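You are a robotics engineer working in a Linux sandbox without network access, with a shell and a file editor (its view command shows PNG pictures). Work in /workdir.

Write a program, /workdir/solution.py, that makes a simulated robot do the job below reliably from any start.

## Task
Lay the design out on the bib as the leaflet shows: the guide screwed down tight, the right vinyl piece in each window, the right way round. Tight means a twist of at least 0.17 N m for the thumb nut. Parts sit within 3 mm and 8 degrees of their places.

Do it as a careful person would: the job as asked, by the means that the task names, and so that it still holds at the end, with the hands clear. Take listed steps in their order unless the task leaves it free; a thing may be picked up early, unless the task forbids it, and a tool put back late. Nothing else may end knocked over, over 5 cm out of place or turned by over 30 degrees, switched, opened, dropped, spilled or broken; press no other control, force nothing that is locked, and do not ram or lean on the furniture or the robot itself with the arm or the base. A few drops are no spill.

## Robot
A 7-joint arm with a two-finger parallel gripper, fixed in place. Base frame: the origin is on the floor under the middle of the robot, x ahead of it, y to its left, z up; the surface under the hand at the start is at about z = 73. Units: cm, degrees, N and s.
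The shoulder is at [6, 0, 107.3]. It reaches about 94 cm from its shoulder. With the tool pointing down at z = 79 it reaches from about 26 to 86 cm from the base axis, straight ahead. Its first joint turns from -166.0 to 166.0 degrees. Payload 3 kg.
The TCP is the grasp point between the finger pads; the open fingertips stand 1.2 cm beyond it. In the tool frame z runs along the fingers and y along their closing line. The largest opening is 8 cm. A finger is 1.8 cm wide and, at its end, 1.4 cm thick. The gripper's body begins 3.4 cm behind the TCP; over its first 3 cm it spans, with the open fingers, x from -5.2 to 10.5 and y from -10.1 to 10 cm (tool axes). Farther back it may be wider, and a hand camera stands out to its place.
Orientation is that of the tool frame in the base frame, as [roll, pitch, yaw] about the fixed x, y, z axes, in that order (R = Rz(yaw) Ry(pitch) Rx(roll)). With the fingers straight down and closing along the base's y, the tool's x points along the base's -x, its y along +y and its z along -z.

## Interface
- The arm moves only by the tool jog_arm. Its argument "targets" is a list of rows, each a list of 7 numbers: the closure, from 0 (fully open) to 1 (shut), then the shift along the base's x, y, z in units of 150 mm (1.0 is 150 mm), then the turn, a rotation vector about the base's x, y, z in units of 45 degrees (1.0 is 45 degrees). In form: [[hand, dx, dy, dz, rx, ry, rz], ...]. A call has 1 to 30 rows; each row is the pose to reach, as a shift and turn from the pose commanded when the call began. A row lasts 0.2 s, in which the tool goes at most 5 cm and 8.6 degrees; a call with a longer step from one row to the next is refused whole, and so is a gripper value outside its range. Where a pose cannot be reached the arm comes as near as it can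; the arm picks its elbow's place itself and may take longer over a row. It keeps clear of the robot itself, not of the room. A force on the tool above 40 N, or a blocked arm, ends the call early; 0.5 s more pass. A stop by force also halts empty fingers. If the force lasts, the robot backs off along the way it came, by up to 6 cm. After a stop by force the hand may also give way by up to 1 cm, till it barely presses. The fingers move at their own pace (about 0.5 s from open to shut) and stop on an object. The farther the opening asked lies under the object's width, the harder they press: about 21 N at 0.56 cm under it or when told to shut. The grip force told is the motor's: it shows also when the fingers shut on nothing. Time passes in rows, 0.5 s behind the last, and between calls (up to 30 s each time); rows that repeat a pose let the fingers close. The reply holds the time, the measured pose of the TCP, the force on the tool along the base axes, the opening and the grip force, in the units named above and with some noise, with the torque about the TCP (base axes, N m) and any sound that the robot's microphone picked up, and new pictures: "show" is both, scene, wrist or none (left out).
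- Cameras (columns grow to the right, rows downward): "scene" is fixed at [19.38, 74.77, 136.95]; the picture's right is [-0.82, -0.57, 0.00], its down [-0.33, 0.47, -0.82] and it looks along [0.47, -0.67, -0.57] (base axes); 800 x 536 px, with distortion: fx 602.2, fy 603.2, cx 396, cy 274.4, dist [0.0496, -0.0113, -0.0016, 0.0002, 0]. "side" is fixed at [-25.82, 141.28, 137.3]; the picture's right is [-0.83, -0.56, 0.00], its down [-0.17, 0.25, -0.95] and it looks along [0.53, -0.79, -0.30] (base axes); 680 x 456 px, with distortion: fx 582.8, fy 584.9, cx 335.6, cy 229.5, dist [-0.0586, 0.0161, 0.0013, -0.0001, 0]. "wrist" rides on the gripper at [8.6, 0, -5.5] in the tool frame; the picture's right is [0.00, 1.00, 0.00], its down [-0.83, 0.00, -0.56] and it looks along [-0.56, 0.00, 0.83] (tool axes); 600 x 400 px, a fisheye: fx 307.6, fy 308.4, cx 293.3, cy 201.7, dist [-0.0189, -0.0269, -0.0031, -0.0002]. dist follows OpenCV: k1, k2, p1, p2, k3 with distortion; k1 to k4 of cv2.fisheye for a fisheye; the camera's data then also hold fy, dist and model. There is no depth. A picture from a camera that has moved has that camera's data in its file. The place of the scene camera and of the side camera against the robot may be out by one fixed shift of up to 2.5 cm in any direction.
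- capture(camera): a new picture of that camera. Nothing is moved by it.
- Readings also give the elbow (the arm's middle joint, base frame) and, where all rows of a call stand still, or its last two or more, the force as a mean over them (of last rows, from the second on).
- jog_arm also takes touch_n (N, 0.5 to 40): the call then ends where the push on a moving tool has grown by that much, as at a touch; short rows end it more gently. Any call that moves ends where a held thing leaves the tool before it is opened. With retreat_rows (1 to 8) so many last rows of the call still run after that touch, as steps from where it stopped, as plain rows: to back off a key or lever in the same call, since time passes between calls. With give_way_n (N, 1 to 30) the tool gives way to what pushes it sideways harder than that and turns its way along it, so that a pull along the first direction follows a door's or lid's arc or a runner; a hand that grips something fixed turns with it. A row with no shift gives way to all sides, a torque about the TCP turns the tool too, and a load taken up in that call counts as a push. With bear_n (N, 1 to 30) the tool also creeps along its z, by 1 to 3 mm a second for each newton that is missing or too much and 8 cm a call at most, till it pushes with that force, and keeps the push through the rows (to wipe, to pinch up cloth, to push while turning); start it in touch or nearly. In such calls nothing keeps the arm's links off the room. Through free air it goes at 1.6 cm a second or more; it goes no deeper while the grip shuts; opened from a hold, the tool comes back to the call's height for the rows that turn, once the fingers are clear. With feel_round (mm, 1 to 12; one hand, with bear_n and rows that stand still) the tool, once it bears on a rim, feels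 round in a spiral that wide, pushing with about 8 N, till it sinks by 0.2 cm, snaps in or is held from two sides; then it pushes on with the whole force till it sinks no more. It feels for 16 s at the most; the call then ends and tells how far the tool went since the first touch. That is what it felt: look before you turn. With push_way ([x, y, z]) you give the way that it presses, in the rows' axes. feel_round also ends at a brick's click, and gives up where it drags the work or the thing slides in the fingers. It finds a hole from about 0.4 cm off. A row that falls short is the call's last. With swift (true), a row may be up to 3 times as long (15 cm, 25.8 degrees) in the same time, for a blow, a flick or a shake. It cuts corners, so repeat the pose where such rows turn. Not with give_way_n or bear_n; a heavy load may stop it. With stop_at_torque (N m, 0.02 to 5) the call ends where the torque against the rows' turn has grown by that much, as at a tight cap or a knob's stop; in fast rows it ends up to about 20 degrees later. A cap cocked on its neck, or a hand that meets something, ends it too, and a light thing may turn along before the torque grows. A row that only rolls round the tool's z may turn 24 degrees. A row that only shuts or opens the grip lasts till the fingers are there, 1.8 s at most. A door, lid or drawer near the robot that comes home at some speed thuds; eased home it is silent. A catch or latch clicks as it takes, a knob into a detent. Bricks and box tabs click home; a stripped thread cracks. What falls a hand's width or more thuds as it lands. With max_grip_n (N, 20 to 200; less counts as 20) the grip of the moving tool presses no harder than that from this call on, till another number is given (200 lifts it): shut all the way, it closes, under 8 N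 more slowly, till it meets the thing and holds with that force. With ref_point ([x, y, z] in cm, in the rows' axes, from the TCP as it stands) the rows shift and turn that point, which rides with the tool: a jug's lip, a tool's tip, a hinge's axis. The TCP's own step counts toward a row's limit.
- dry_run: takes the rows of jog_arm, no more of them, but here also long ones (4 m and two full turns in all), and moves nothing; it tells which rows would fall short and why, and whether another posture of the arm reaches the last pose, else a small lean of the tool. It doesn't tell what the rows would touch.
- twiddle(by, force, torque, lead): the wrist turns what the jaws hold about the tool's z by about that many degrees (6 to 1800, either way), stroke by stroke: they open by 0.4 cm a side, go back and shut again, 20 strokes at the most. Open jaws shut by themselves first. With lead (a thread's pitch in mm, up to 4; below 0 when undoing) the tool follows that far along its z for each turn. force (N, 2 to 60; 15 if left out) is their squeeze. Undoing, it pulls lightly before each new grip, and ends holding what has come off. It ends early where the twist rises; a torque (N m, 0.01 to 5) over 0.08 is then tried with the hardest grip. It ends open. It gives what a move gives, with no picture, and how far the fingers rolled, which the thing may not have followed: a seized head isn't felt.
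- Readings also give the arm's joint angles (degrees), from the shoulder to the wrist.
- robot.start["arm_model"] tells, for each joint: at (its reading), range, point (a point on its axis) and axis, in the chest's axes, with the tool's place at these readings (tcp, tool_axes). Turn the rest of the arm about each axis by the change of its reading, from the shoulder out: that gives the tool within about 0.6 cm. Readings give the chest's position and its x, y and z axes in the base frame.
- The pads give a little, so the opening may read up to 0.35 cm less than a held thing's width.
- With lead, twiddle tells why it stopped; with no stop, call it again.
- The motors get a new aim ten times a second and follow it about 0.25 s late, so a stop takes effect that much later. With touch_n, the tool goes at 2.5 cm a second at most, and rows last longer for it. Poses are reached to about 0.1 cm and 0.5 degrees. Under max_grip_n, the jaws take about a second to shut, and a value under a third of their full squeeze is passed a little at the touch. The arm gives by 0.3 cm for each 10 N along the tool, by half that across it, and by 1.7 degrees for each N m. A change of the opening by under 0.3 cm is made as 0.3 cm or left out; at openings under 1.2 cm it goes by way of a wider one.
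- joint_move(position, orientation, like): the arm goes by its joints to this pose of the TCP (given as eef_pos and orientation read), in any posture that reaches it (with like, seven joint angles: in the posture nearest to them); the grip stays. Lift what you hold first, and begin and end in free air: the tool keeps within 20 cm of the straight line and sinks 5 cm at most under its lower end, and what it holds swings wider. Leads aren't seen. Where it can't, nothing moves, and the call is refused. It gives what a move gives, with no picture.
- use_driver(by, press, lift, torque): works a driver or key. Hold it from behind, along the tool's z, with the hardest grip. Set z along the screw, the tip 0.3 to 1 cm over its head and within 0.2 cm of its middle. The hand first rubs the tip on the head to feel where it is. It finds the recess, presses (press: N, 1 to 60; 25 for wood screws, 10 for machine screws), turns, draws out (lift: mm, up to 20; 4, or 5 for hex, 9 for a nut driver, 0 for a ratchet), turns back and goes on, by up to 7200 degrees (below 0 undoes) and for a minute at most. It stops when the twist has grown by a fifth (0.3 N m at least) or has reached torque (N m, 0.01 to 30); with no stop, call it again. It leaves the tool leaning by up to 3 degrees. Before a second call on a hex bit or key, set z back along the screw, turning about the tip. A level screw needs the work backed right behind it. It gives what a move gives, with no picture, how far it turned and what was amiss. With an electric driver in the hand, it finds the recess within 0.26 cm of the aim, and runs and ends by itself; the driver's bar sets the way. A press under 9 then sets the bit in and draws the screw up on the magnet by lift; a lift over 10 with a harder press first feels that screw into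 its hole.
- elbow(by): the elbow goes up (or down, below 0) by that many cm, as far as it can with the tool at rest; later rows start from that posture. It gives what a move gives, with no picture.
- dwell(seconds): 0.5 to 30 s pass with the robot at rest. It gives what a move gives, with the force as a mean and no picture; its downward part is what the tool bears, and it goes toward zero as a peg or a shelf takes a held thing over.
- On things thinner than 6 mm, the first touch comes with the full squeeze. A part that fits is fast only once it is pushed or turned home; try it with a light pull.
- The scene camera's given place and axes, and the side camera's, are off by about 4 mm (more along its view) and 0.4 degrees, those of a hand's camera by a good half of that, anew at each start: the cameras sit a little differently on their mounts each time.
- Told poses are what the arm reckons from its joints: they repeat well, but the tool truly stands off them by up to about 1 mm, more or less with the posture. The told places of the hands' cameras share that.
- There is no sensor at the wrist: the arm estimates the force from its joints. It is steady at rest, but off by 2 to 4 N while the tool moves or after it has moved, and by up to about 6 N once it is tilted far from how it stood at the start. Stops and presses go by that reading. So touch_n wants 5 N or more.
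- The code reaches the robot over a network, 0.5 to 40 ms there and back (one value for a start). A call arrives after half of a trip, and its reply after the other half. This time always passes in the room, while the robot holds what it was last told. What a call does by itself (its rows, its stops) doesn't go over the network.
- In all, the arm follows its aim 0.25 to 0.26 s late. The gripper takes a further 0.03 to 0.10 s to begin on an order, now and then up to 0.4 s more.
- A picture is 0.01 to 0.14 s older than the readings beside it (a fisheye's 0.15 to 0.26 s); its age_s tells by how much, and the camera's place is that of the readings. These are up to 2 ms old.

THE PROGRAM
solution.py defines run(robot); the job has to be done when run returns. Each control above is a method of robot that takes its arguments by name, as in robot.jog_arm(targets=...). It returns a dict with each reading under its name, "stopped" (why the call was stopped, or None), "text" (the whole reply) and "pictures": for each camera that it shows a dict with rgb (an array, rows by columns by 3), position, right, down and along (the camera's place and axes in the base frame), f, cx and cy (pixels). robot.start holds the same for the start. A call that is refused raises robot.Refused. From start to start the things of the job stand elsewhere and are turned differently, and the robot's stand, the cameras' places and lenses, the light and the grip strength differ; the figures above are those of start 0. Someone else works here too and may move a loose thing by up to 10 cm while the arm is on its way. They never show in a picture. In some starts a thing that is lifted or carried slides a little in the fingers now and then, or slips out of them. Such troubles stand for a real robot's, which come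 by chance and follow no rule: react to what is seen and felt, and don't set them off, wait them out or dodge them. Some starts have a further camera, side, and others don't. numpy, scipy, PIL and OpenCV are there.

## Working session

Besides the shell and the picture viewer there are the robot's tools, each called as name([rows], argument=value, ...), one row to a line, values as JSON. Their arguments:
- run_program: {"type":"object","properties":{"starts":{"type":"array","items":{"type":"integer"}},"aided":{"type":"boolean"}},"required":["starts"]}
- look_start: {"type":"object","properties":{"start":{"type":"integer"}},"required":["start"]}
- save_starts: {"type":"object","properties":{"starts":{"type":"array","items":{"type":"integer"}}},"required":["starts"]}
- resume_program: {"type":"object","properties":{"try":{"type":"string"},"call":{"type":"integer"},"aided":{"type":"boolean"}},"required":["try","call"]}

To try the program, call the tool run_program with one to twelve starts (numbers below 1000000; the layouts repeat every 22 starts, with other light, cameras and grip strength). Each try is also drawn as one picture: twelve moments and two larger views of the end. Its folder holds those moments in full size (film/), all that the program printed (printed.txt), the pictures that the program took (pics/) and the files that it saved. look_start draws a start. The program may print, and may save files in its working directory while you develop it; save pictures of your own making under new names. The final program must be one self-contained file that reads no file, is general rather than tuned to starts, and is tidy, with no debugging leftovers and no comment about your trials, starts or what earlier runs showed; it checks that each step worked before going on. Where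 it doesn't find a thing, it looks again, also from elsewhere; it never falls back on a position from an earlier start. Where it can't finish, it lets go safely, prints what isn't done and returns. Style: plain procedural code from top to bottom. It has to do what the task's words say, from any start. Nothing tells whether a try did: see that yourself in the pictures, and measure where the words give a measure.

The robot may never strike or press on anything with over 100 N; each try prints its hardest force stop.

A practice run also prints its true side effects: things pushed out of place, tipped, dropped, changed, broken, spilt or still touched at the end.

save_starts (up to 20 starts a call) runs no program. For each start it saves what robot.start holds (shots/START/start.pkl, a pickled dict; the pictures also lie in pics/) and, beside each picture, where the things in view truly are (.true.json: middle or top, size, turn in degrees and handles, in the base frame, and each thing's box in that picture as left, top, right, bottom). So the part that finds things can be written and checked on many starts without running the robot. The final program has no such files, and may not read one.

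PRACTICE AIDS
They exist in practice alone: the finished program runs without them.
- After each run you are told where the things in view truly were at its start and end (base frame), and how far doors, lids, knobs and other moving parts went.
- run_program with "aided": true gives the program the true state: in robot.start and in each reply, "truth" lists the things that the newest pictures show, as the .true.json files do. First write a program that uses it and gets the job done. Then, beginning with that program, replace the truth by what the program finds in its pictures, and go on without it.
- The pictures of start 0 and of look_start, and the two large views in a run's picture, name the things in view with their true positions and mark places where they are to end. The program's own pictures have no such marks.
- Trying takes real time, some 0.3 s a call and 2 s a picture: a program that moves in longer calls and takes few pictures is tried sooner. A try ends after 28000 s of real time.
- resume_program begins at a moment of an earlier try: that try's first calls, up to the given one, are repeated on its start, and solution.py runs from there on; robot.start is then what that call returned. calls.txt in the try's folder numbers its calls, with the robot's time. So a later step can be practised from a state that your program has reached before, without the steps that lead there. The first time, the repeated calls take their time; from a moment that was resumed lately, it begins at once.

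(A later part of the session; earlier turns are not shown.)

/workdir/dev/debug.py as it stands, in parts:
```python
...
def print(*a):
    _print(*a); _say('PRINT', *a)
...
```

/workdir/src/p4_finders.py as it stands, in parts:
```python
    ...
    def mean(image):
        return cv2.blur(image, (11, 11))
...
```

resume_program(try="runs/034_start140", call=156, aided=true)

```text
start 140: the program ran to its end; ended at 683 s after 37 calls; force stops 0; side effects: none; picture: runs/035_start140/film.png
truly, at the start (base frame, cm): pressing jig middle [66.9, 11.2, 75.0], turned -91.0 degrees; vinyl letter middle [37.6, -18.6, 74.0], turned -51.0 degrees; vinyl letter middle [47.5, -7.1, 74.0], turned 84.0 degrees; vinyl heart motif middle [81.4, -15.2, 74.5], turned -100.0 degrees; vinyl letter middle [76.0, -32.8, 74.5], turned -25.0 degrees; vinyl letter middle [63.9, -14.7, 74.5], turned 173.0 degrees; vinyl diamond motif middle [77.3, -26.3, 74.5], turned 42.0 degrees; vinyl letter middle [83.2, -31.8, 74.5], turned -66.0 degrees; vinyl flower motif middle [78.7, -20.6, 74.5], turned 90.0 degrees; placement guide middle [69.3, 47.4, 75.0], turned 176.0 degrees; thumb nut middle [63.5, 35.5, 74.2], turned 86.0 degrees; thumb nut middle [72.3, 34.3, 74.2], turned -66.0 degrees; vinyl star motif middle [59.2, -23.0, 74.5], turned -98.0 degrees; transfer tray middle [70.0, -23.0, 73.6], turned -90.0 degrees
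truly, at the end (base frame, cm): pressing jig middle [66.8, 11.2, 75.0], turned -90.0 degrees; vinyl letter middle [37.6, -18.6, 74.0], turned -51.0 degrees; vinyl letter middle [47.5, -7.1, 74.0], turned 84.0 degrees; vinyl heart motif middle [81.4, -15.2, 74.5], turned -100.0 degrees; vinyl letter middle [76.0, -32.8, 74.5], turned -25.0 degrees; vinyl letter middle [63.9, -14.7, 74.5], turned 173.0 degrees; vinyl diamond motif middle [77.3, -26.3, 74.5], turned 42.0 degrees; vinyl letter middle [83.2, -31.8, 74.5], turned -66.0 degrees; vinyl flower motif middle [78.7, -20.6, 74.5], turned 90.0 degrees; placement guide middle [68.3, 11.2, 76.9], turned -90.0 degrees; thumb nut middle [63.5, 35.5, 74.2], turned 86.0 degrees; thumb nut middle [62.4, 21.4, 76.5], turned -52.0 degrees; guide tray middle [69.1, 44.3, 73.6], turned -94.0 degrees; bib design leaflet middle [96.5, 9.5, 86.3], turned -90.0 degrees; vinyl star motif middle [59.2, -23.0, 74.5], turned -98.0 degrees
[('press', 75.0, -91.0), ('thumb', 76.5, -3.0)]
1800 20 0.05 23.0 2 the twist at the wrist rose to the torque asked for -5.0 [('press', 75.0, -91.0), ('thumb', 76.5, -22.0)]
180 20 0.1 28.0 2 the twist at the wrist rose to the torque asked for -34.9 [('press', 75.0, -90.0), ('thumb', 76.5, -42.0)]
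180 20 0.15 11.0 2 the twist at the wrist rose to the torque asked for -32.0 [('press', 75.0, -90.0), ('thumb', 76.5, -46.0)]
180 20 0.17 61.0 4 the twist at the wrist rose to the torque asked for 23.9 [('press', 75.0, -90.0), ('thumb', 76.5, -48.0)]
180 20 0.19 61.0 4 the twist at the wrist rose to the torque asked for 26.5 [('press', 75.0, -90.0), ('thumb', 76.5, -49.0)]
180 20 0.19 180.0 5 None -33.7 [('press', 75.0, -90.0), ('thumb', 76.5, -50.0)]
60 20 0.26 60.0 1 None 7.0 [('press', 75.0, -90.0), ('thumb', 76.5, -50.0)]
180 20 0.22 180.0 2 None 117.5 [('press', 75.0, -90.0), ('thumb', 76.5, -51.0)]
180 20 0.24 167.0 4 the twist at the wrist rose to the torque asked for -22.0 [('press', 75.0, -90.0), ('thumb', 76.5, -51.0)]
180 20 0.26 180.0 2 None 111.4 [('press', 75.0, -90.0), ('thumb', 76.5, -52.0)]
180 20 0.3 180.0 3 None -21.6 [('press', 75.0, -90.0), ('thumb', 76.5, -52.0)]
180 20 0.35 180.0 2 None 112.7 [('press', 75.0, -90.0), ('thumb', 76.5, -52.0)]
```

resume_program(try="runs/034_start139", call=145, aided=true)

```text
start 139: the program ran to its end; ended at 675 s after 37 calls; force stops 0; side effects: none; picture: runs/036_start139/film.png
truly, at the start (base frame, cm): pressing jig middle [60.5, 7.0, 75.0], turned -162.0 degrees; vinyl letter middle [60.5, -30.7, 74.5], turned 44.0 degrees; vinyl letter middle [45.9, -21.6, 74.0], turned 126.0 degrees; vinyl heart motif middle [66.2, -18.0, 74.5], turned -113.0 degrees; vinyl letter middle [66.4, -23.0, 74.5], turned -94.0 degrees; vinyl letter middle [81.9, -23.2, 74.5], turned -102.0 degrees; vinyl diamond motif middle [83.1, -14.7, 74.5], turned 56.0 degrees; vinyl letter middle [80.9, -28.9, 74.5], turned 175.0 degrees; vinyl flower motif middle [72.6, -26.4, 74.5], turned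 25.0 degrees; placement guide middle [68.2, 46.7, 75.0], turned 176.0 degrees; thumb nut middle [64.1, 26.8, 73.7], turned 81.0 degrees; thumb nut middle [80.8, 34.8, 74.2], turned 45.0 degrees; vinyl star motif middle [59.2, -23.0, 74.5], turned -98.0 degrees; vinyl ring motif middle [66.4, -30.2, 74.5], turned -85.0 degrees; transfer tray middle [70.0, -23.0, 73.6], turned -90.0 degrees
truly, at the end (base frame, cm): pressing jig middle [60.4, 7.0, 75.0], turned -162.0 degrees; vinyl letter middle [60.5, -30.7, 74.5], turned 44.0 degrees; vinyl letter middle [45.9, -21.6, 74.0], turned 126.0 degrees; vinyl heart motif middle [66.2, -18.0, 74.5], turned -113.0 degrees; vinyl letter middle [66.4, -23.0, 74.5], turned -94.0 degrees; vinyl letter middle [81.9, -23.2, 74.5], turned -102.0 degrees; vinyl diamond motif middle [83.1, -14.7, 74.5], turned 56.0 degrees; vinyl letter middle [80.9, -28.9, 74.5], turned 175.0 degrees; vinyl flower motif middle [72.6, -26.4, 74.5], turned 25.0 degrees; placement guide middle [60.9, 5.6, 76.9], turned -162.0 degrees; thumb nut middle [68.7, 14.5, 76.5], turned 73.0 degrees; thumb nut middle [80.8, 34.8, 74.2], turned 45.0 degrees; bib design leaflet middle [96.5, 9.5, 86.3], turned -90.0 degrees; guide tray middle [68.0, 43.6, 73.6], turned -94.0 degrees; transfer tray middle [70.0, -23.0, 73.6], turned -90.0 degrees; vinyl star motif middle [59.2, -23.0, 74.5], turned -98.0 degrees
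[('press', 75.0, -162.0), ('thumb', 76.5, 116.0)]
1800 20 0.05 18.0 2 the twist at the wrist rose to the torque asked for -8.3 [('press', 75.0, -162.0), ('thumb', 76.5, 96.0)]
180 20 0.1 12.0 2 the twist at the wrist rose to the torque asked for -24.4 [('press', 75.0, -162.0), ('thumb', 76.5, 87.0)]
180 20 0.15 2.0 2 the twist at the wrist rose to the torque asked for -38.2 [('press', 75.0, -162.0), ('thumb', 76.5, 82.0)]
180 20 0.17 1.0 2 the twist at the wrist rose to the torque asked for -42.7 [('press', 75.0, -162.0), ('thumb', 76.5, 79.0)]
180 20 0.19 2.0 2 the twist at the wrist rose to the torque asked for -40.9 [('press', 75.0, -162.0), ('thumb', 76.5, 79.0)]
180 20 0.19 89.0 4 the twist at the wrist rose to the torque asked for 40.0 [('press', 75.0, -162.0), ('thumb', 76.5, 77.0)]
60 20 0.26 60.0 1 None 18.6 [('press', 75.0, -162.0), ('thumb', 76.5, 77.0)]
180 20 0.22 180.0 4 None -36.2 [('press', 75.0, -162.0), ('thumb', 76.5, 75.0)]
180 20 0.24 61.0 4 the twist at the wrist rose to the torque asked for 17.4 [('press', 75.0, -162.0), ('thumb', 76.5, 74.0)]
180 20 0.26 38.0 2 the twist at the wrist rose to the torque asked for -36.3 [('press', 75.0, -162.0), ('thumb', 76.5, 74.0)]
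180 20 0.3 180.0 3 None 110.4 [('press', 75.0, -162.0), ('thumb', 76.5, 73.0)]
180 20 0.35 180.0 3 None -23.4 [('press', 75.0, -162.0), ('thumb', 76.5, 73.0)]
```

```bash
cd /workdir && cat > solution.py <<'EOF'
import numpy as np
def run(robot):
    def nut():
        c=robot.capture(camera='scene')
        return [(t['name'][:5],t['yaw']) for t in c['truth'] if 'pressing' in t['name'] or ('nut' in t['name'] and t['centre'][2]>76)]
    def mz(h,n=12):
        v=[robot.jog_arm(targets=[[h,0,0,0,0,0,0]])['moment'][2] for _ in range(n)]
        return np.array(v)
    print(nut())
    for k in range(12):
        robot.jog_arm(targets=[[1,0,0,0,0,0,0]]*4)
        by=(20,10,5,5,5,5,5,10,10,20,30,40)[k]
        n=max(2,by//3)
        r=robot.jog_arm(targets=[[1,0,0,0,0,0,-by/45*j/n] for j in range(1,n+1)])
        a=mz(1); robot.jog_arm(targets=[[.6,0,0,0,0,0,0]]*3); b=mz(.6)
        print(by,r['finger_force'],'Mz first %.2f, 1-4 %.3f, 5-12 %.3f, open %.3f sd %.3f'%(r['moment'][2],a[:4].mean(),a[4:].mean(),b.mean(),b.std()),r['orientation'][2],nut())
        robot.jog_arm(targets=[[.6,0,0,0,0,0,by/45*j/n] for j in range(1,n+1)])
EOF
```

```text
(no output)
```

resume_program(try="runs/034_start140", call=156, aided=true)

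```text
start 140: the program ran to its end; ended at 704 s after 349 calls; force stops 0; side effects: none; picture: runs/037_start140/film.png
truly, at the start (base frame, cm): pressing jig middle [66.9, 11.2, 75.0], turned -91.0 degrees; vinyl letter middle [37.6, -18.6, 74.0], turned -51.0 degrees; vinyl letter middle [47.5, -7.1, 74.0], turned 84.0 degrees; vinyl heart motif middle [81.4, -15.2, 74.5], turned -100.0 degrees; vinyl letter middle [76.0, -32.8, 74.5], turned -25.0 degrees; vinyl letter middle [63.9, -14.7, 74.5], turned 173.0 degrees; vinyl diamond motif middle [77.3, -26.3, 74.5], turned 42.0 degrees; vinyl letter middle [83.2, -31.8, 74.5], turned -66.0 degrees; vinyl flower motif middle [78.7, -20.6, 74.5], turned 90.0 degrees; placement guide middle [69.3, 47.4, 75.0], turned 176.0 degrees; thumb nut middle [63.5, 35.5, 74.2], turned 86.0 degrees; thumb nut middle [72.3, 34.3, 74.2], turned -66.0 degrees; vinyl star motif middle [59.2, -23.0, 74.5], turned -98.0 degrees; transfer tray middle [70.0, -23.0, 73.6], turned -90.0 degrees
truly, at the end (base frame, cm): pressing jig middle [66.8, 11.2, 75.0], turned -91.0 degrees; vinyl letter middle [37.6, -18.6, 74.0], turned -51.0 degrees; vinyl letter middle [47.5, -7.1, 74.0], turned 84.0 degrees; vinyl heart motif middle [81.4, -15.2, 74.5], turned -100.0 degrees; vinyl letter middle [76.0, -32.8, 74.5], turned -25.0 degrees; vinyl letter middle [63.9, -14.7, 74.5], turned 173.0 degrees; vinyl diamond motif middle [77.3, -26.3, 74.5], turned 42.0 degrees; vinyl letter middle [83.2, -31.8, 74.5], turned -66.0 degrees; vinyl flower motif middle [78.7, -20.6, 74.5], turned 90.0 degrees; placement guide middle [68.3, 11.2, 76.9], turned -91.0 degrees; thumb nut middle [63.5, 35.5, 74.2], turned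 86.0 degrees; thumb nut middle [62.4, 21.4, 76.5], turned -51.0 degrees; guide tray middle [69.1, 44.3, 73.6], turned -94.0 degrees; bib design leaflet middle [96.5, 9.5, 86.3], turned -90.0 degrees; vinyl star motif middle [59.2, -23.0, 74.5], turned -98.0 degrees
[('press', -91.0), ('thumb', -3.0)]
20 23.2 Mz first 0.19, 1-4 0.177, 5-12 0.177, open 0.196 sd 0.005 -152.2 [('press', -91.0), ('thumb', -20.0)]
10 22.8 Mz first 0.05, 1-4 -0.010, 5-12 0.001, open 0.021 sd 0.005 -142.3 [('press', -91.0), ('thumb', -31.0)]
5 22.9 Mz first 0.02, 1-4 -0.048, 5-12 -0.022, open -0.032 sd 0.004 -137.2 [('press', -91.0), ('thumb', -33.0)]
5 22.9 Mz first -0.06, 1-4 -0.105, 5-12 -0.083, open -0.075 sd 0.006 -137.2 [('press', -91.0), ('thumb', -33.0)]
5 23.3 Mz first 0.10, 1-4 -0.007, 5-12 0.084, open 0.029 sd 0.006 -137.3 [('press', -91.0), ('thumb', -33.0)]
5 23.1 Mz first -0.08, 1-4 -0.125, 5-12 -0.104, open -0.056 sd 0.005 -137.2 [('press', -91.0), ('thumb', -34.0)]
5 23.0 Mz first 0.03, 1-4 0.005, 5-12 0.008, open 0.083 sd 0.005 -137.2 [('press', -91.0), ('thumb', -34.0)]
10 23.5 Mz first 0.21, 1-4 0.130, 5-12 0.184, open 0.151 sd 0.003 -142.2 [('press', -91.0), ('thumb', -38.0)]
10 23.1 Mz first 0.12, 1-4 0.125, 5-12 0.086, open 0.116 sd 0.005 -142.1 [('press', -91.0), ('thumb', -38.0)]
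20 23.1 Mz first 0.00, 1-4 -0.028, 5-12 -0.006, open -0.041 sd 0.005 -152.2 [('press', -91.0), ('thumb', -46.0)]
30 22.9 Mz first 0.17, 1-4 0.020, 5-12 0.062, open 0.033 sd 0.005 -162.3 [('press', -91.0), ('thumb', -50.0)]
40 23.3 Mz first 0.02, 1-4 -0.042, 5-12 -0.008, open -0.041 sd 0.006 -172.3 [('press', -91.0), ('thumb', -51.0)]
```

resume_program(try="runs/034_start139", call=145, aided=true)

```text
start 139: the program ran to its end; ended at 683 s after 349 calls; force stops 0; side effects: none; picture: runs/038_start139/film.png
truly, at the start (base frame, cm): pressing jig middle [60.5, 7.0, 75.0], turned -162.0 degrees; vinyl letter middle [60.5, -30.7, 74.5], turned 44.0 degrees; vinyl letter middle [45.9, -21.6, 74.0], turned 126.0 degrees; vinyl heart motif middle [66.2, -18.0, 74.5], turned -113.0 degrees; vinyl letter middle [66.4, -23.0, 74.5], turned -94.0 degrees; vinyl letter middle [81.9, -23.2, 74.5], turned -102.0 degrees; vinyl diamond motif middle [83.1, -14.7, 74.5], turned 56.0 degrees; vinyl letter middle [80.9, -28.9, 74.5], turned 175.0 degrees; vinyl flower motif middle [72.6, -26.4, 74.5], turned 25.0 degrees; placement guide middle [68.2, 46.7, 75.0], turned 176.0 degrees; thumb nut middle [64.1, 26.8, 73.7], turned 81.0 degrees; thumb nut middle [80.8, 34.8, 74.2], turned 45.0 degrees; vinyl star motif middle [59.2, -23.0, 74.5], turned -98.0 degrees; vinyl ring motif middle [66.4, -30.2, 74.5], turned -85.0 degrees; transfer tray middle [70.0, -23.0, 73.6], turned -90.0 degrees
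truly, at the end (base frame, cm): pressing jig middle [60.5, 7.0, 75.0], turned -162.0 degrees; vinyl letter middle [60.5, -30.7, 74.5], turned 44.0 degrees; vinyl letter middle [45.9, -21.6, 74.0], turned 126.0 degrees; vinyl heart motif middle [66.2, -18.0, 74.5], turned -113.0 degrees; vinyl letter middle [66.4, -23.0, 74.5], turned -94.0 degrees; vinyl diamond motif middle [83.1, -14.7, 74.5], turned 56.0 degrees; vinyl letter middle [80.9, -28.9, 74.5], turned 175.0 degrees; vinyl flower motif middle [72.6, -26.4, 74.5], turned 25.0 degrees; placement guide middle [61.0, 5.6, 76.9], turned -162.0 degrees; thumb nut middle [68.8, 14.4, 76.5], turned 65.0 degrees; thumb nut middle [80.8, 34.8, 74.2], turned 45.0 degrees; bib design leaflet middle [96.5, 9.5, 86.3], turned -90.0 degrees; guide tray middle [68.0, 43.6, 73.6], turned -94.0 degrees; transfer tray middle [70.0, -23.0, 73.6], turned -90.0 degrees; vinyl star motif middle [59.2, -23.0, 74.5], turned -98.0 degrees; vinyl ring motif middle [66.4, -30.2, 74.5], turned -85.0 degrees
[('press', -162.0), ('thumb', 116.0)]
20 41.9 Mz first -0.09, 1-4 -0.085, 5-12 -0.110, open -0.099 sd 0.005 -157.0 [('press', -162.0), ('thumb', 97.0)]
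10 41.8 Mz first -0.07, 1-4 -0.037, 5-12 -0.079, open -0.107 sd 0.008 -147.1 [('press', -162.0), ('thumb', 86.0)]
5 41.9 Mz first -0.07, 1-4 -0.092, 5-12 -0.100, open 0.079 sd 0.010 -142.0 [('press', -162.0), ('thumb', 82.0)]
5 41.8 Mz first 0.27, 1-4 0.098, 5-12 0.054, open 0.065 sd 0.010 -141.7 [('press', -162.0), ('thumb', 81.0)]
5 42.0 Mz first 0.21, 1-4 0.062, 5-12 0.020, open 0.021 sd 0.009 -141.7 [('press', -162.0), ('thumb', 81.0)]
5 42.5 Mz first 0.12, 1-4 -0.045, 5-12 -0.034, open -0.045 sd 0.008 -142.0 [('press', -162.0), ('thumb', 81.0)]
5 41.6 Mz first 0.05, 1-4 -0.045, 5-12 -0.073, open -0.058 sd 0.007 -141.8 [('press', -162.0), ('thumb', 81.0)]
10 42.6 Mz first 0.15, 1-4 -0.045, 5-12 -0.117, open -0.126 sd 0.008 -146.6 [('press', -162.0), ('thumb', 78.0)]
10 42.5 Mz first 0.33, 1-4 0.105, 5-12 0.071, open 0.058 sd 0.007 -146.8 [('press', -162.0), ('thumb', 77.0)]
20 42.2 Mz first 0.19, 1-4 0.035, 5-12 -0.005, open -0.097 sd 0.007 -156.5 [('press', -162.0), ('thumb', 70.0)]
30 42.4 Mz first 0.24, 1-4 0.050, 5-12 0.144, open -0.029 sd 0.009 -166.9 [('press', -162.0), ('thumb', 66.0)]
40 42.0 Mz first 0.18, 1-4 0.070, 5-12 -0.079, open -0.037 sd 0.008 -176.7 [('press', -162.0), ('thumb', 65.0)]
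```

```bash
cd /workdir && grep -n "twiddle" runs/033_start128/calls.txt | head -4; cat > solution.py <<'EOF'
import numpy as np
def run(robot):
    def nut():
        c=robot.capture(camera='scene')
        return [(t['name'][:5],t['centre'][:2],t['yaw']) for t in c['truth'] if 'pressing' in t['name'] or ('nut' in t['name'] and t['centre'][2]>76)]
    print(nut())
    for step,n in ((6,7),(6,7),(6,7),(15,4),(15,4),(22,3),(22,3),(2,25)):
        robot.jog_arm(targets=[[1,0,0,0,0,0,0]]*4,max_grip_n=30)
        r=robot.jog_arm(targets=[[1,0,0,0,0,0,-step*j/45] for j in range(1,n+1)])
        robot.jog_arm(targets=[[.55,0,0,0,0,0,0]]*3)
        print(step,n,r['finger_force'],r['moment'][2],r['ft_force'],r['stopped'],r['orientation'][2],nut()[1:],[l for l in r['text'].split('\n') if 'sound' in l or 'crack' in l])
        robot.jog_arm(targets=[[.55,0,0,0,0,0,step*j/45] for j in range(1,n+1)])
EOF
```

```text
144:144 327.3 s twiddle
148:148 399.5 s twiddle
152:152 426.3 s twiddle
156:156 447.5 s twiddle
```

resume_program(try="runs/034_start140", call=160, aided=true)

```text
start 140: the program ran to its end; ended at 509 s after 41 calls; force stops 0; side effects: none; picture: runs/039_start140/film.png
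truly, at the start (base frame, cm): pressing jig middle [66.9, 11.2, 75.0], turned -91.0 degrees; vinyl letter middle [37.6, -18.6, 74.0], turned -51.0 degrees; vinyl letter middle [47.5, -7.1, 74.0], turned 84.0 degrees; vinyl heart motif middle [81.4, -15.2, 74.5], turned -100.0 degrees; vinyl letter middle [76.0, -32.8, 74.5], turned -25.0 degrees; vinyl letter middle [63.9, -14.7, 74.5], turned 173.0 degrees; vinyl diamond motif middle [77.3, -26.3, 74.5], turned 42.0 degrees; vinyl letter middle [83.2, -31.8, 74.5], turned -66.0 degrees; vinyl flower motif middle [78.7, -20.6, 74.5], turned 90.0 degrees; placement guide middle [69.3, 47.4, 75.0], turned 176.0 degrees; thumb nut middle [63.5, 35.5, 74.2], turned 86.0 degrees; thumb nut middle [72.3, 34.3, 74.2], turned -66.0 degrees; vinyl star motif middle [59.2, -23.0, 74.5], turned -98.0 degrees; transfer tray middle [70.0, -23.0, 73.6], turned -90.0 degrees
truly, at the end (base frame, cm): pressing jig middle [66.9, 11.2, 75.0], turned -91.0 degrees; vinyl letter middle [37.6, -18.6, 74.0], turned -51.0 degrees; vinyl letter middle [47.5, -7.1, 74.0], turned 84.0 degrees; vinyl heart motif middle [81.4, -15.2, 74.5], turned -100.0 degrees; vinyl letter middle [76.0, -32.8, 74.5], turned -25.0 degrees; vinyl letter middle [63.9, -14.7, 74.5], turned 173.0 degrees; vinyl diamond motif middle [77.3, -26.3, 74.5], turned 42.0 degrees; vinyl letter middle [83.2, -31.8, 74.5], turned -66.0 degrees; vinyl flower motif middle [78.7, -20.6, 74.5], turned 90.0 degrees; placement guide middle [68.3, 11.2, 76.9], turned -91.0 degrees; thumb nut middle [63.5, 35.5, 74.2], turned 86.0 degrees; thumb nut middle [62.5, 21.4, 76.5], turned -52.0 degrees; guide tray middle [69.1, 44.3, 73.6], turned -94.0 degrees; bib design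 leaflet middle [96.5, 9.5, 86.3], turned -90.0 degrees; vinyl star motif middle [59.2, -23.0, 74.5], turned -98.0 degrees
[('press', [66.8, 11.2], -91.0), ('thumb', [62.4, 21.4], -48.0)]
6 7 23.1 -0.05 [-0.2, -0.2, 0.3] None -151.6 [('thumb', [62.4, 21.4], -50.0)] []
6 7 23.1 -0.01 [1.0, 0.1, 0.5] None -151.5 [('thumb', [62.4, 21.4], -50.0)] []
6 7 22.7 -0.22 [-1.9, 0.3, 1.0] None -151.7 [('thumb', [62.4, 21.4], -51.0)] []
15 4 23.1 0.14 [0.0, -1.2, -0.1] None -169.5 [('thumb', [62.5, 21.4], -51.0)] []
15 4 22.6 0.14 [0.0, -0.6, 0.2] None -169.5 [('thumb', [62.5, 21.4], -51.0)] []
22 3 23.1 -0.06 [0.3, 0.4, 1.3] None -175.9 [('thumb', [62.5, 21.4], -51.0)] []
22 3 22.7 -0.12 [1.0, -0.1, 0.0] None -175.4 [('thumb', [62.5, 21.4], -51.0)] []
2 25 22.8 0.1 [-0.2, -0.2, 0.7] None -159.3 [('thumb', [62.5, 21.4], -52.0)] []
```

resume_program(try="runs/034_start139", call=149, aided=true)

```text
start 139: the program ran to its end; ended at 498 s after 41 calls; force stops 0; side effects: none; picture: runs/040_start139/film.png
truly, at the start (base frame, cm): pressing jig middle [60.5, 7.0, 75.0], turned -162.0 degrees; vinyl letter middle [60.5, -30.7, 74.5], turned 44.0 degrees; vinyl letter middle [45.9, -21.6, 74.0], turned 126.0 degrees; vinyl heart motif middle [66.2, -18.0, 74.5], turned -113.0 degrees; vinyl letter middle [66.4, -23.0, 74.5], turned -94.0 degrees; vinyl letter middle [81.9, -23.2, 74.5], turned -102.0 degrees; vinyl diamond motif middle [83.1, -14.7, 74.5], turned 56.0 degrees; vinyl letter middle [80.9, -28.9, 74.5], turned 175.0 degrees; vinyl flower motif middle [72.6, -26.4, 74.5], turned 25.0 degrees; placement guide middle [68.2, 46.7, 75.0], turned 176.0 degrees; thumb nut middle [64.1, 26.8, 73.7], turned 81.0 degrees; thumb nut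 middle [80.8, 34.8, 74.2], turned 45.0 degrees; vinyl star motif middle [59.2, -23.0, 74.5], turned -98.0 degrees; vinyl ring motif middle [66.4, -30.2, 74.5], turned -85.0 degrees; transfer tray middle [70.0, -23.0, 73.6], turned -90.0 degrees
truly, at the end (base frame, cm): pressing jig middle [60.5, 7.0, 75.0], turned -162.0 degrees; vinyl letter middle [60.5, -30.7, 74.5], turned 44.0 degrees; vinyl letter middle [45.9, -21.6, 74.0], turned 126.0 degrees; vinyl heart motif middle [66.2, -18.0, 74.5], turned -113.0 degrees; vinyl letter middle [66.4, -23.0, 74.5], turned -94.0 degrees; vinyl diamond motif middle [83.1, -14.7, 74.5], turned 56.0 degrees; vinyl letter middle [80.9, -28.9, 74.5], turned 175.0 degrees; vinyl flower motif middle [72.6, -26.4, 74.5], turned 25.0 degrees; placement guide middle [61.0, 5.6, 76.9], turned -162.0 degrees; thumb nut middle [68.8, 14.5, 76.5], turned 71.0 degrees; thumb nut middle [80.8, 34.8, 74.2], turned 45.0 degrees; bib design leaflet middle [96.5, 9.5, 86.3], turned -90.0 degrees; guide tray middle [68.0, 43.6, 73.6], turned -94.0 degrees; transfer tray middle [70.0, -23.0, 73.6], turned -90.0 degrees; vinyl star motif middle [59.2, -23.0, 74.5], turned -98.0 degrees; vinyl ring motif middle [66.4, -30.2, 74.5], turned -85.0 degrees
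[('press', [60.5, 7.0], -162.0), ('thumb', [68.7, 14.5], 79.0)]
6 7 24.1 0.29 [-1.2, 1.3, 1.5] None -156.5 [('thumb', [68.7, 14.5], 74.0)] []
6 7 23.4 0.34 [-1.4, 2.6, 0.3] None -156.3 [('thumb', [68.7, 14.5], 73.0)] []
6 7 23.8 0.34 [-1.1, 1.4, 0.1] None -156.3 [('thumb', [68.7, 14.5], 73.0)] []
15 4 22.5 0.09 [-0.8, 2.0, 2.8] None -174.9 [('thumb', [68.7, 14.5], 72.0)] []
15 4 22.2 -0.1 [-1.3, 1.6, 2.0] None -174.8 [('thumb', [68.7, 14.5], 72.0)] []
22 3 23.2 0.0 [0.5, 3.1, -0.3] None 178.9 [('thumb', [68.8, 14.5], 72.0)] []
22 3 24.5 -0.02 [-0.3, 0.6, 0.6] None 179.0 [('thumb', [68.8, 14.5], 72.0)] []
2 25 27.8 0.21 [2.3, 2.8, 3.4] None -164.4 [('thumb', [68.8, 14.5], 71.0)] []
```

```bash
cd /workdir; ls; wc -l src/*; cat build.sh; cat src/p6_steps.py
```

```text
build.sh
dev
pics
runs
shots
solution.py
src
src_bak_033
start0
trace.txt
  132 src/p1_geometry.py
  169 src/p2_things.py
  105 src/p3_camera.py
  123 src/p4_finders.py
  214 src/p5_motion.py
  362 src/p6_steps.py
 1105 total
#!/bin/sh
cd /workdir
if [ "$1" = final ]; then cat src/p[1-6]_*.py > solution.py; else cat src/p[1-6]_*.py dev/debug.py > solution.py; fi
python -c "import solution"


# ---------------------------------------------------------------- picking up and setting down

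def grasp_pose(name, thing, turn, pitch, roll):
    """The tool on a thing's grip, turned against the thing, pitched and rolled, with the fingertips as high as ever."""
    hand_turn = hand(heading(thing[:3, 0]) + turn, pitch) @ rotation((roll, 0, 0))
    tips = carried(thing, LOOKS[name].grip) + UP * 0.9 * sine(pitch)
    return pose(tips - 1.2 * hand_turn[:, 2], hand_turn)


def skew(turn):
    """How far a closing line is off the thing's y."""
    return wrapped(2 * turn) / 2


def plan_grasp(job, name, thing, target, shot):
    """The turn, pitch and roll of the handiest grasp; a tab that is taken askew turns square to the jaws."""
    yaw, rolls = heading(thing[:3, 0]), [0]
    if name == 'nut':
        pads = np.array([(x, side * y, 0) for x, y, side in product((-1, 0, 1), np.arange(1.9, 3.4, 0.1), (-1, 1))])
        turns = {turn: 400 * clutter(shot, thing[:3, 3], carried(flat(0, 0, 0, yaw + turn), pads)[:, :2])
                 for turn in range(0, 360, 10)}
    elif name == 'guide':
        turns = {turn: 0.1 * abs(skew(turn)) for turn in range(0, 360, 5)}
    else:
        turns, rolls = {turn: abs(skew(turn)) for turn in range(0, 360, 5) if abs(skew(turn)) <= 35}, range(-12, 13, 3)
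    for turn, tried in product(turns, job.blocked):
        turns[turn] += 40 * (abs(skew(yaw + turn - tried)) < 22)
    best = (np.inf,)
    for cost, turn, pitch, roll in sorted((cost + abs(pitch) * (0.5 + abs(pitch) / 100) + 4 * abs(roll), turn, pitch, roll)
                                          for (turn, cost), pitch, roll in product(turns.items(), range(-39, 40, 3), rolls)):
        if cost >= best[0]:
            break
        cost += strain(job, grasp_pose(name, thing, turn, pitch, roll))
        if name != 'nut' and cost < best[0]:
            held_turn = turn if name == 'guide' else turn - skew(turn)
            cost += min(strain(job, grasp_pose(name, target, held_turn, pitch, 0)), 200 if name == 'guide' else 25)
        best = min(best, (cost, turn, pitch, roll))
    if best[0] == np.inf:
        raise Trouble(f'the {name} is out of reach')
    return best[1:]


def check_hold(job, play=0.01):
    """Measures how the held thing sits in the fingers; gives the picture with that thing masked.

    One picture tells distance poorly, so the place known from the grasp counts as long as the picture agrees with it.
    """
    look, (view, camera) = LOOKS[job.held], snap(job)
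    shots, loose = [(view, job.mount)], (0.2, 0.04, 0.2, 0.3, 3, 0.3)
    firm, share = fit(look.outline, job.gripped, shots, (play, 0.03, 0.01, 0.2, 0.3, 0.2), (8, 5, 3, 2, 2))
    best = fit(look.outline, job.gripped, shots, loose, (8, 5, 3, 2, 2))
    if best[1] < 0.75:
        for slide, swing in product((0, 0.3, 0.6), (0, 4, -4, 9, -9, 16, -16)):
            guess = pose((0, 0, slide), rotation((0, swing, 0))) @ job.gripped
            best = max(best, fit(look.outline, guess, shots, loose, (12, 8, 5, 3, 2, 2)), key=lambda trial: trial[1])
    if best[1] < 0.5:
        if job.reading['grip_width'] < 0.02 + look.width / 4:
            raise lost(job)
        raise Trouble(f'the {job.held} does not sit well in the fingers')
    job.in_hand = firm
    if share < best[1] - 0.15 or np.linalg.norm((firm - job.gripped)[::2, 3]) > 0.06 + play:
        job.in_hand = job.gripped = best[0]
    if job.held != 'guide':
        hide(view, carried(inverse(job.mount) @ job.in_hand, look.body))
    return view, camera


def pick_up(job, name, target):
    """Finds a thing and takes it, in a way that suits the target if there is one such."""
    look = LOOKS[name]
    thing, shot = find(job, name)
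    turn, pitch, roll = plan_grasp(job, name, thing, target, shot)
    askew = skew(turn) if name in WINDOWS else 0
    jaws(job, look.width + 0.9 + 1.8 * sine(askew) + 2 * sine(roll))
    for height in (6, 2.5):
        travel(job, shifted(grasp_pose(name, thing, turn, pitch, roll), UP * height))
        shots = [shot, snap(job)]
        if measure(name, thing, shots[1:]) is None:
            raise Trouble(f'the {name} is no longer where it was')
        thing = fit(look.outline, thing, shots, (0.3, 0.3, 0.3, 1, 1, 3), (5, 3, 2, 2))[0]
        shot = shots[1]
    grasp = grasp_pose(name, thing, turn, pitch, roll)
    creep(job, shifted(grasp, UP * 2))
    if not is_at(job, shifted(grasp, UP * 2), 0.3):
        raise Trouble(f'the arm does not get over the {name}')
    # The guide is taken with a fingertip on its plate, so that the pads stay clear of the knob's cap.
    touched = creep(job, shifted(grasp, -UP * 0.7 * (name == 'guide')), touch_n=7)
    if job.tool[2, 3] - grasp[2, 3] > 0.55:
        job.blocked.append(heading(thing[:3, 0]) + turn)
        raise Trouble(f'the fingers met something beside the {name}')
    if touched and name != 'guide':
        creep(job, shifted(job.tool, UP * 0.15))
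    jaws(job, 0)
    job.held, job.source, job.blocked = name, job.tool, []
    job.emptied.append(thing[:3, 3])
    square = job.tool[:3, :3] @ rotation((-roll, 0, 0))
    job.in_hand = job.gripped = pose(carried(inverse(job.tool), carried(thing, look.grip)) * (1, 0, 1),
                                     square.T @ rotation(UP * (heading(thing[:3, 0]) + askew))) @ pose(-look.grip)
    if name == 'guide':
        job.guide = None
    move(job, shifted(job.aim, UP * 1.5))
    check_hold(job, 0.01 + sine(askew))
    job.gripped = job.in_hand


def holding(job, target):
    """The tool's pose that has the held thing at target."""
    return target @ inverse(job.in_hand)


def put(job, target, height):
    """Carries the held thing to that height over target, lines it up, lowers it and lets go.

    Where it catches on a rim, it is lifted, measured again and tried a little aside.
    """
    travel(job, shifted(holding(job, target), UP * (height + 1.5)))
    check_hold(job)
    for tries, aside in enumerate(((0, 0), (0.05, 0), (-0.05, 0), (0, 0.06), (0, -0.06), (0.12, 0), (-0.12, 0))):
        creep(job, shifted(holding(job, target), UP * height))
        shot = check_hold(job)
        if job.guide is not None and over_jig(job, target):
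            on_guide = inverse(job.guide) @ target
            remeasure_guide(job, [shot])
            target = job.guide @ on_guide
        tool = holding(job, target @ pose((*aside, 0)))
        creep(job, shifted(tool, UP * (height - 0.2)))
        if not is_at(job, shifted(tool, UP * (height - 0.2)), 0.2):
            raise Trouble(f'the arm does not get the {job.held} over its place')
        creep(job, tool, touch_n=8)
        if job.tool[2, 3] - tool[2, 3] < 0.12 + 0.025 * tries:
            job.last_seen[job.held] = [target[:3, 3]]
            return release(job)
        creep(job, shifted(job.aim, UP * 0.8))
    raise Trouble(f'the {job.held} does not go down into its place')


def release(job):
    name, job.held = job.held, None
    jaws(job, LOOKS[name].width + 0.7)
    if job.reading['grip_width'] < LOOKS[name].width + 0.2:
        job.held = name
        jaws(job, 0)
        raise Trouble(f'the fingers do not come off the {name}')
    creep(job, shifted(job.aim, UP * 2.5))


def let_go(job):
    """After a mishap: sets down what is still held where it was taken from, and clears the hand."""
    if job.held:
        job.last_seen[job.held] = [(job.source @ job.in_hand)[:3, 3]]
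        travel(job, shifted(job.source, UP * 2))
        creep(job, job.source, touch_n=6)
        release(job)
    move(job, shifted(job.aim, UP * max(0, DESK + 12 - job.aim[2, 3])))


def take_anew(job, name, target):
    """Sets the held piece down on bare desk near the robot, and takes it again in a handier way."""
    yaws = heading(target[:3, 0]) + np.array([0, 30, -30, 60, -60, 90, -90, 180])
    middle = outward(job.jig[:3, 3]) * 38 + UP * DESK
    yaw = next(yaw for yaw in yaws if strain(job, shifted(holding(job, flat(*middle, yaw)), UP * 6)) < 4)
    travel(job, shifted(holding(job, flat(*middle, yaw)), UP * 9))
    shot = check_hold(job)
    ground = np.array([*product(np.arange(-4.5, 4.6, 0.25), repeat=2)])
    places = [flat(*middle + (x, y, 0), yaw) for x, y in product((-4, 0, 4), (-10, -5, 0, 5, 10))]
    place = min(places, key=lambda place: clutter(shot, place[:3, 3], ground) + strain(job, holding(job, place)) / 2000)
    put(job, place, 0.8)
    pick_up(job, name, target)


# ---------------------------------------------------------------- the steps

def get_bearings(job):
    """Surveys the desk, evens out the camera's colours and finds the leaflet."""
    job.white = np.ones(3, np.float32)
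    survey(job)
    desk = np.median([view.rgb[100:250, 150:450] for view in job.views[:4]], (0, 1, 2))
    job.white = desk / desk.mean()
    for view in job.views:
        view.rgb /= job.white
    job.leaflet = find_leaflet([(view, view.tool @ job.mount) for view in job.views[4:]])
    if job.leaflet is None:
        raise Trouble('the leaflet is nowhere to be seen')


def calibrate(job):
    """Finds how the camera sits on the hand, from pictures of the guide from all round."""
    job.guide, _ = find(job, 'guide')
    sightings = []
    for wind, pitch, distance in ((-90, 0, 16), (-60, 18, 18), (0, -18, 23), (10, 0, 15),
                                  (80, -20, 22), (110, 15, 18), (185, 0, 16), (185, -22, 22)):
        view, camera = shot = look_at(job, job.guide[:3, 3], distance, wind, pitch)
        guide = recognise(job, 'guide', shot, job.guide[:3, 3], 3)
        if guide is None:
            raise Trouble('the guide is no longer where it was')
        sightings.append((view.tool, inverse(camera) @ guide))

    def misses(change):
        mount, guide = nudged(job.mount, change[:6]), nudged(job.guide, change[6:])
        seen = [tool @ mount @ in_camera for tool, in_camera in sightings]
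        return np.concatenate([change[:3] / 0.5, change[3:6] / 0.4]
                              + [np.r_[(one - guide)[:3, 3] / 0.03, turn_between(guide, one) / 0.15] for one in seen])
    best = least_squares(misses, np.zeros(12), loss='soft_l1')
    if abs(best.fun[6:]).max() > 5:
        raise Trouble('the pictures of the guide do not agree')
    job.mount = nudged(job.mount, best.x[:6])


def remeasure_guide(job, shots):
    """Brings the seated guide's pose up to date on close pictures."""
    guide, share = fit(guide_outline, job.guide, shots, (0.1, 0.1, 0.03, 0.05, 0.05, 0.3), (5, 3, 2, 2))
    if share < 0.5:
        raise Trouble('the guide is no longer where it was')
    job.guide = levelled(guide)


def inspect(job, place, distance=15):
    """Pictures of a place on the seated guide from two sides, on which the guide is measured anew."""
    jaws(job, 8)
    shots = [look_at(job, place, distance, wind + (0, 45, -45)[job.attempt % 3], -4) for wind in (100, 0)]
    remeasure_guide(job, shots)
    return shots


def seat_guide(job):
    jig, shot = find(job, 'jig')
    job.jig = levelled(fit(jig_outline, jig, [shot, look_at(job, jig[:3, 3], 22, 90)], (0.3, 0.3, 0.3, 0.01, 0.01, 1), (5, 3, 2, 2))[0])
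    pick_up(job, 'guide', job.jig @ SEAT)
    travel(job, within_reach(holding(job, job.jig @ SEAT @ pose((0, 0, 7)))))
    jig, share = fit(jig_outline, job.jig, [check_hold(job)], (0.1, 0.1, 0.02, 0.01, 0.01, 0.2), (5, 3, 2, 2))
    if share < 0.5 or apart(jig, job.jig) > 0.2:
        raise Trouble('the jig is no longer where it was')
    put(job, job.jig @ SEAT, STUD_TOP - BIB_TOP + 0.7)
    jaws(job, 8)
    shot = look_at(job, carried(job.jig @ SEAT, (0, 0, 0)), 20)
    guide = measure('guide', job.jig @ SEAT, [shot])
    if guide is None or abs(carried(inverse(job.jig @ SEAT) @ guide, [(*hole, 0) for hole in HOLES] + [KNOB])
                            - ([(*hole, 0) for hole in HOLES] + [KNOB])).max() > 0.25:
        raise Trouble('the guide does not sit on both studs')
    job.guide = levelled(guide)


def find_stud(job, hole):
    """Looks at the stud in this hole; gives its pose at the guide's top, in the guide's frame, and its nut's pose."""
    shots = inspect(job, carried(job.guide, (*hole, 0)))
    job.jig = fit(jig_outline, job.jig, shots, (0.2, 0.2, 0.02, 0.01, 0.01, 0.5), (8, 5, 3, 2, 2))[0]
    offset = carried(inverse(job.guide) @ job.jig @ SEAT, (*hole, 0))[:2] - hole
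    stud = pose((*hole + np.clip(offset, -0.15, 0.15), 0))
    nut, share = fit(nut_outline, shifted(job.guide @ stud, UP * NUT_TRAVEL / 2), shots, (0.08, 0.08, 0.3, 1, 1, 1), (5, 3, 2, 2))
    return stud, nut if share > 0.55 else None


def fasten(job, hole):
    stud, nut = find_stud(job, hole)
    if nut is None:
        pick_up(job, 'nut', None)
        seat = min((stud @ flat(0, 0, NUT_TRAVEL, yaw) for yaw in range(0, 360, 10)),
                   key=lambda seat: strain(job, holding(job, job.guide @ seat)))
        put(job, job.guide @ seat, 1.3)
        stud, nut = find_stud(job, hole)
        if nut is None:
            raise Trouble('the nut does not sit on its stud')
    place = np.r_[nut[:2, 3], job.guide[2, 3] + 1.9]
    jaws(job, 2 * NUT_RADIUS + 1.2)
    travel(job, pose(place + UP * 2.5, hand(heading(outward(place)) + WIND_MIDDLE)))
    if not any(twiddle(job, place, 1800, 0.19) for _ in range(5)):
        raise Trouble('the nut does not get tight')
    twiddle(job, place, 60, 0.26)
    stud, nut = find_stud(job, hole)
    if nut is None or nut[2, 3] - job.guide[2, 3] > 0.6 * NUT_TRAVEL:
        raise Trouble('the nut is not down on the guide')
    job.finished.append(nut)
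    job.last_seen['nut'] = []


def twiddle(job, place, by, torque):
    """Goes down round the nut, screws it on, comes up and unwinds the wrist; tells whether the twist rose to torque."""
    if creep(job, pose(place, hand(heading(-job.aim[:3, 0]))), touch_n=8):
        raise Trouble('the fingers met something beside the nut')
    note(job, job.robot.twiddle(by=by, force=20, torque=torque, lead=1.0))
    tight = 'rose to the torque' in (job.reading['stopped'] or '')
    job.aim = job.tool
    creep(job, shifted(job.aim, UP * 2))
    wound = job.reading['joint angles'][6] + WIND_MIDDLE
    follow(job, [nudged(job.aim, np.r_[0, 0, 0, UP * wound * k / 22]) for k in range(1, 23)])
    return tight


def window(job, name):
    return job.guide @ pose((*WINDOWS[name], -GUIDE_THICKNESS))


def lies_in_window(job, name, shots):
    """Whether the pictures show the piece flat on the bib, in its window and the right way round."""
    target = window(job, name)
    piece = measure(name, target, shots, 0.2)
    return (piece is not None and apart(piece, target) < 0.2 and abs(piece[2, 3] - target[2, 3]) < 0.18
            and slope(piece) < 3.5 and abs(turn_between(target, piece)[2]) < 4)


def lay_piece(job, name):
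    if name in job.laid and lies_in_window(job, name, inspect(job, window(job, name)[:3, 3])):
        return
    job.laid.discard(name)
    pick_up(job, name, window(job, name))
    if strain(job, holding(job, window(job, name))) == np.inf:
        take_anew(job, name, window(job, name))
    put(job, window(job, name), 0.85)
    job.laid.add(name)
    if not lies_in_window(job, name, [snap(job), *inspect(job, window(job, name)[:3, 3])]):
        raise Trouble(f'the {name} does not seem to lie in its window')


def review(job):
    """Looks over the finished design, and sees to any piece that is in doubt."""
    shots = inspect(job, job.guide[:3, 3], 18)
    for name in [name for name in WINDOWS if not lies_in_window(job, name, shots)]:
        lay_piece(job, name)


def persist(job, step, *arguments):
    """Does a step, and after a mishap does it again, up to eight times."""
    for job.attempt in range(8):
        try:
            if job.attempt:
                let_go(job)
            return step(job, *arguments)
        except (Trouble, job.robot.Refused) as trouble:
            print(f'Mishap: {trouble}.')
    raise Trouble('it went wrong eight times')


def withdraw(job):
    let_go(job)
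    jaws(job, 8)
    travel(job, pose((50, job.aim[1, 3], DESK + 25), hand(0)))


def run(robot):
    job = SimpleNamespace(robot=robot, closure=0.0, held=None, gripped=None, in_hand=None, source=None, attempt=0, surveys=0,
                          leaflet=None, jig=None, guide=None, last_seen={}, emptied=[], blocked=[], finished=[], laid=set())
    note(job, robot.start)
    picture = robot.start['pictures']['wrist']
    job.aim = job.tool
    job.mount = inverse(job.tool) @ pose(picture['position'], Rotation.from_matrix(
        np.transpose([picture['right'], picture['down'], picture['along']])).as_matrix())
    steps = [('looking round', get_bearings), ('checking the camera', calibrate), ('the guide', seat_guide),
             *((f'nut {k + 1}', fasten, hole) for k, hole in enumerate(HOLES)),
             *((f'the {name}', lay_piece, name) for name in WINDOWS), ('the last look', review)]
    try:
        while steps:
            persist(job, *steps[0][1:])
            steps.pop(0)
        print('Done.')
    except Trouble as trouble:
        print(f'Stopped, as {trouble}. Not done:', ', '.join(step[0] for step in steps))
    try:
        persist(job, withdraw)
    except Trouble:
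        print('The hand could not be drawn clear.')
```

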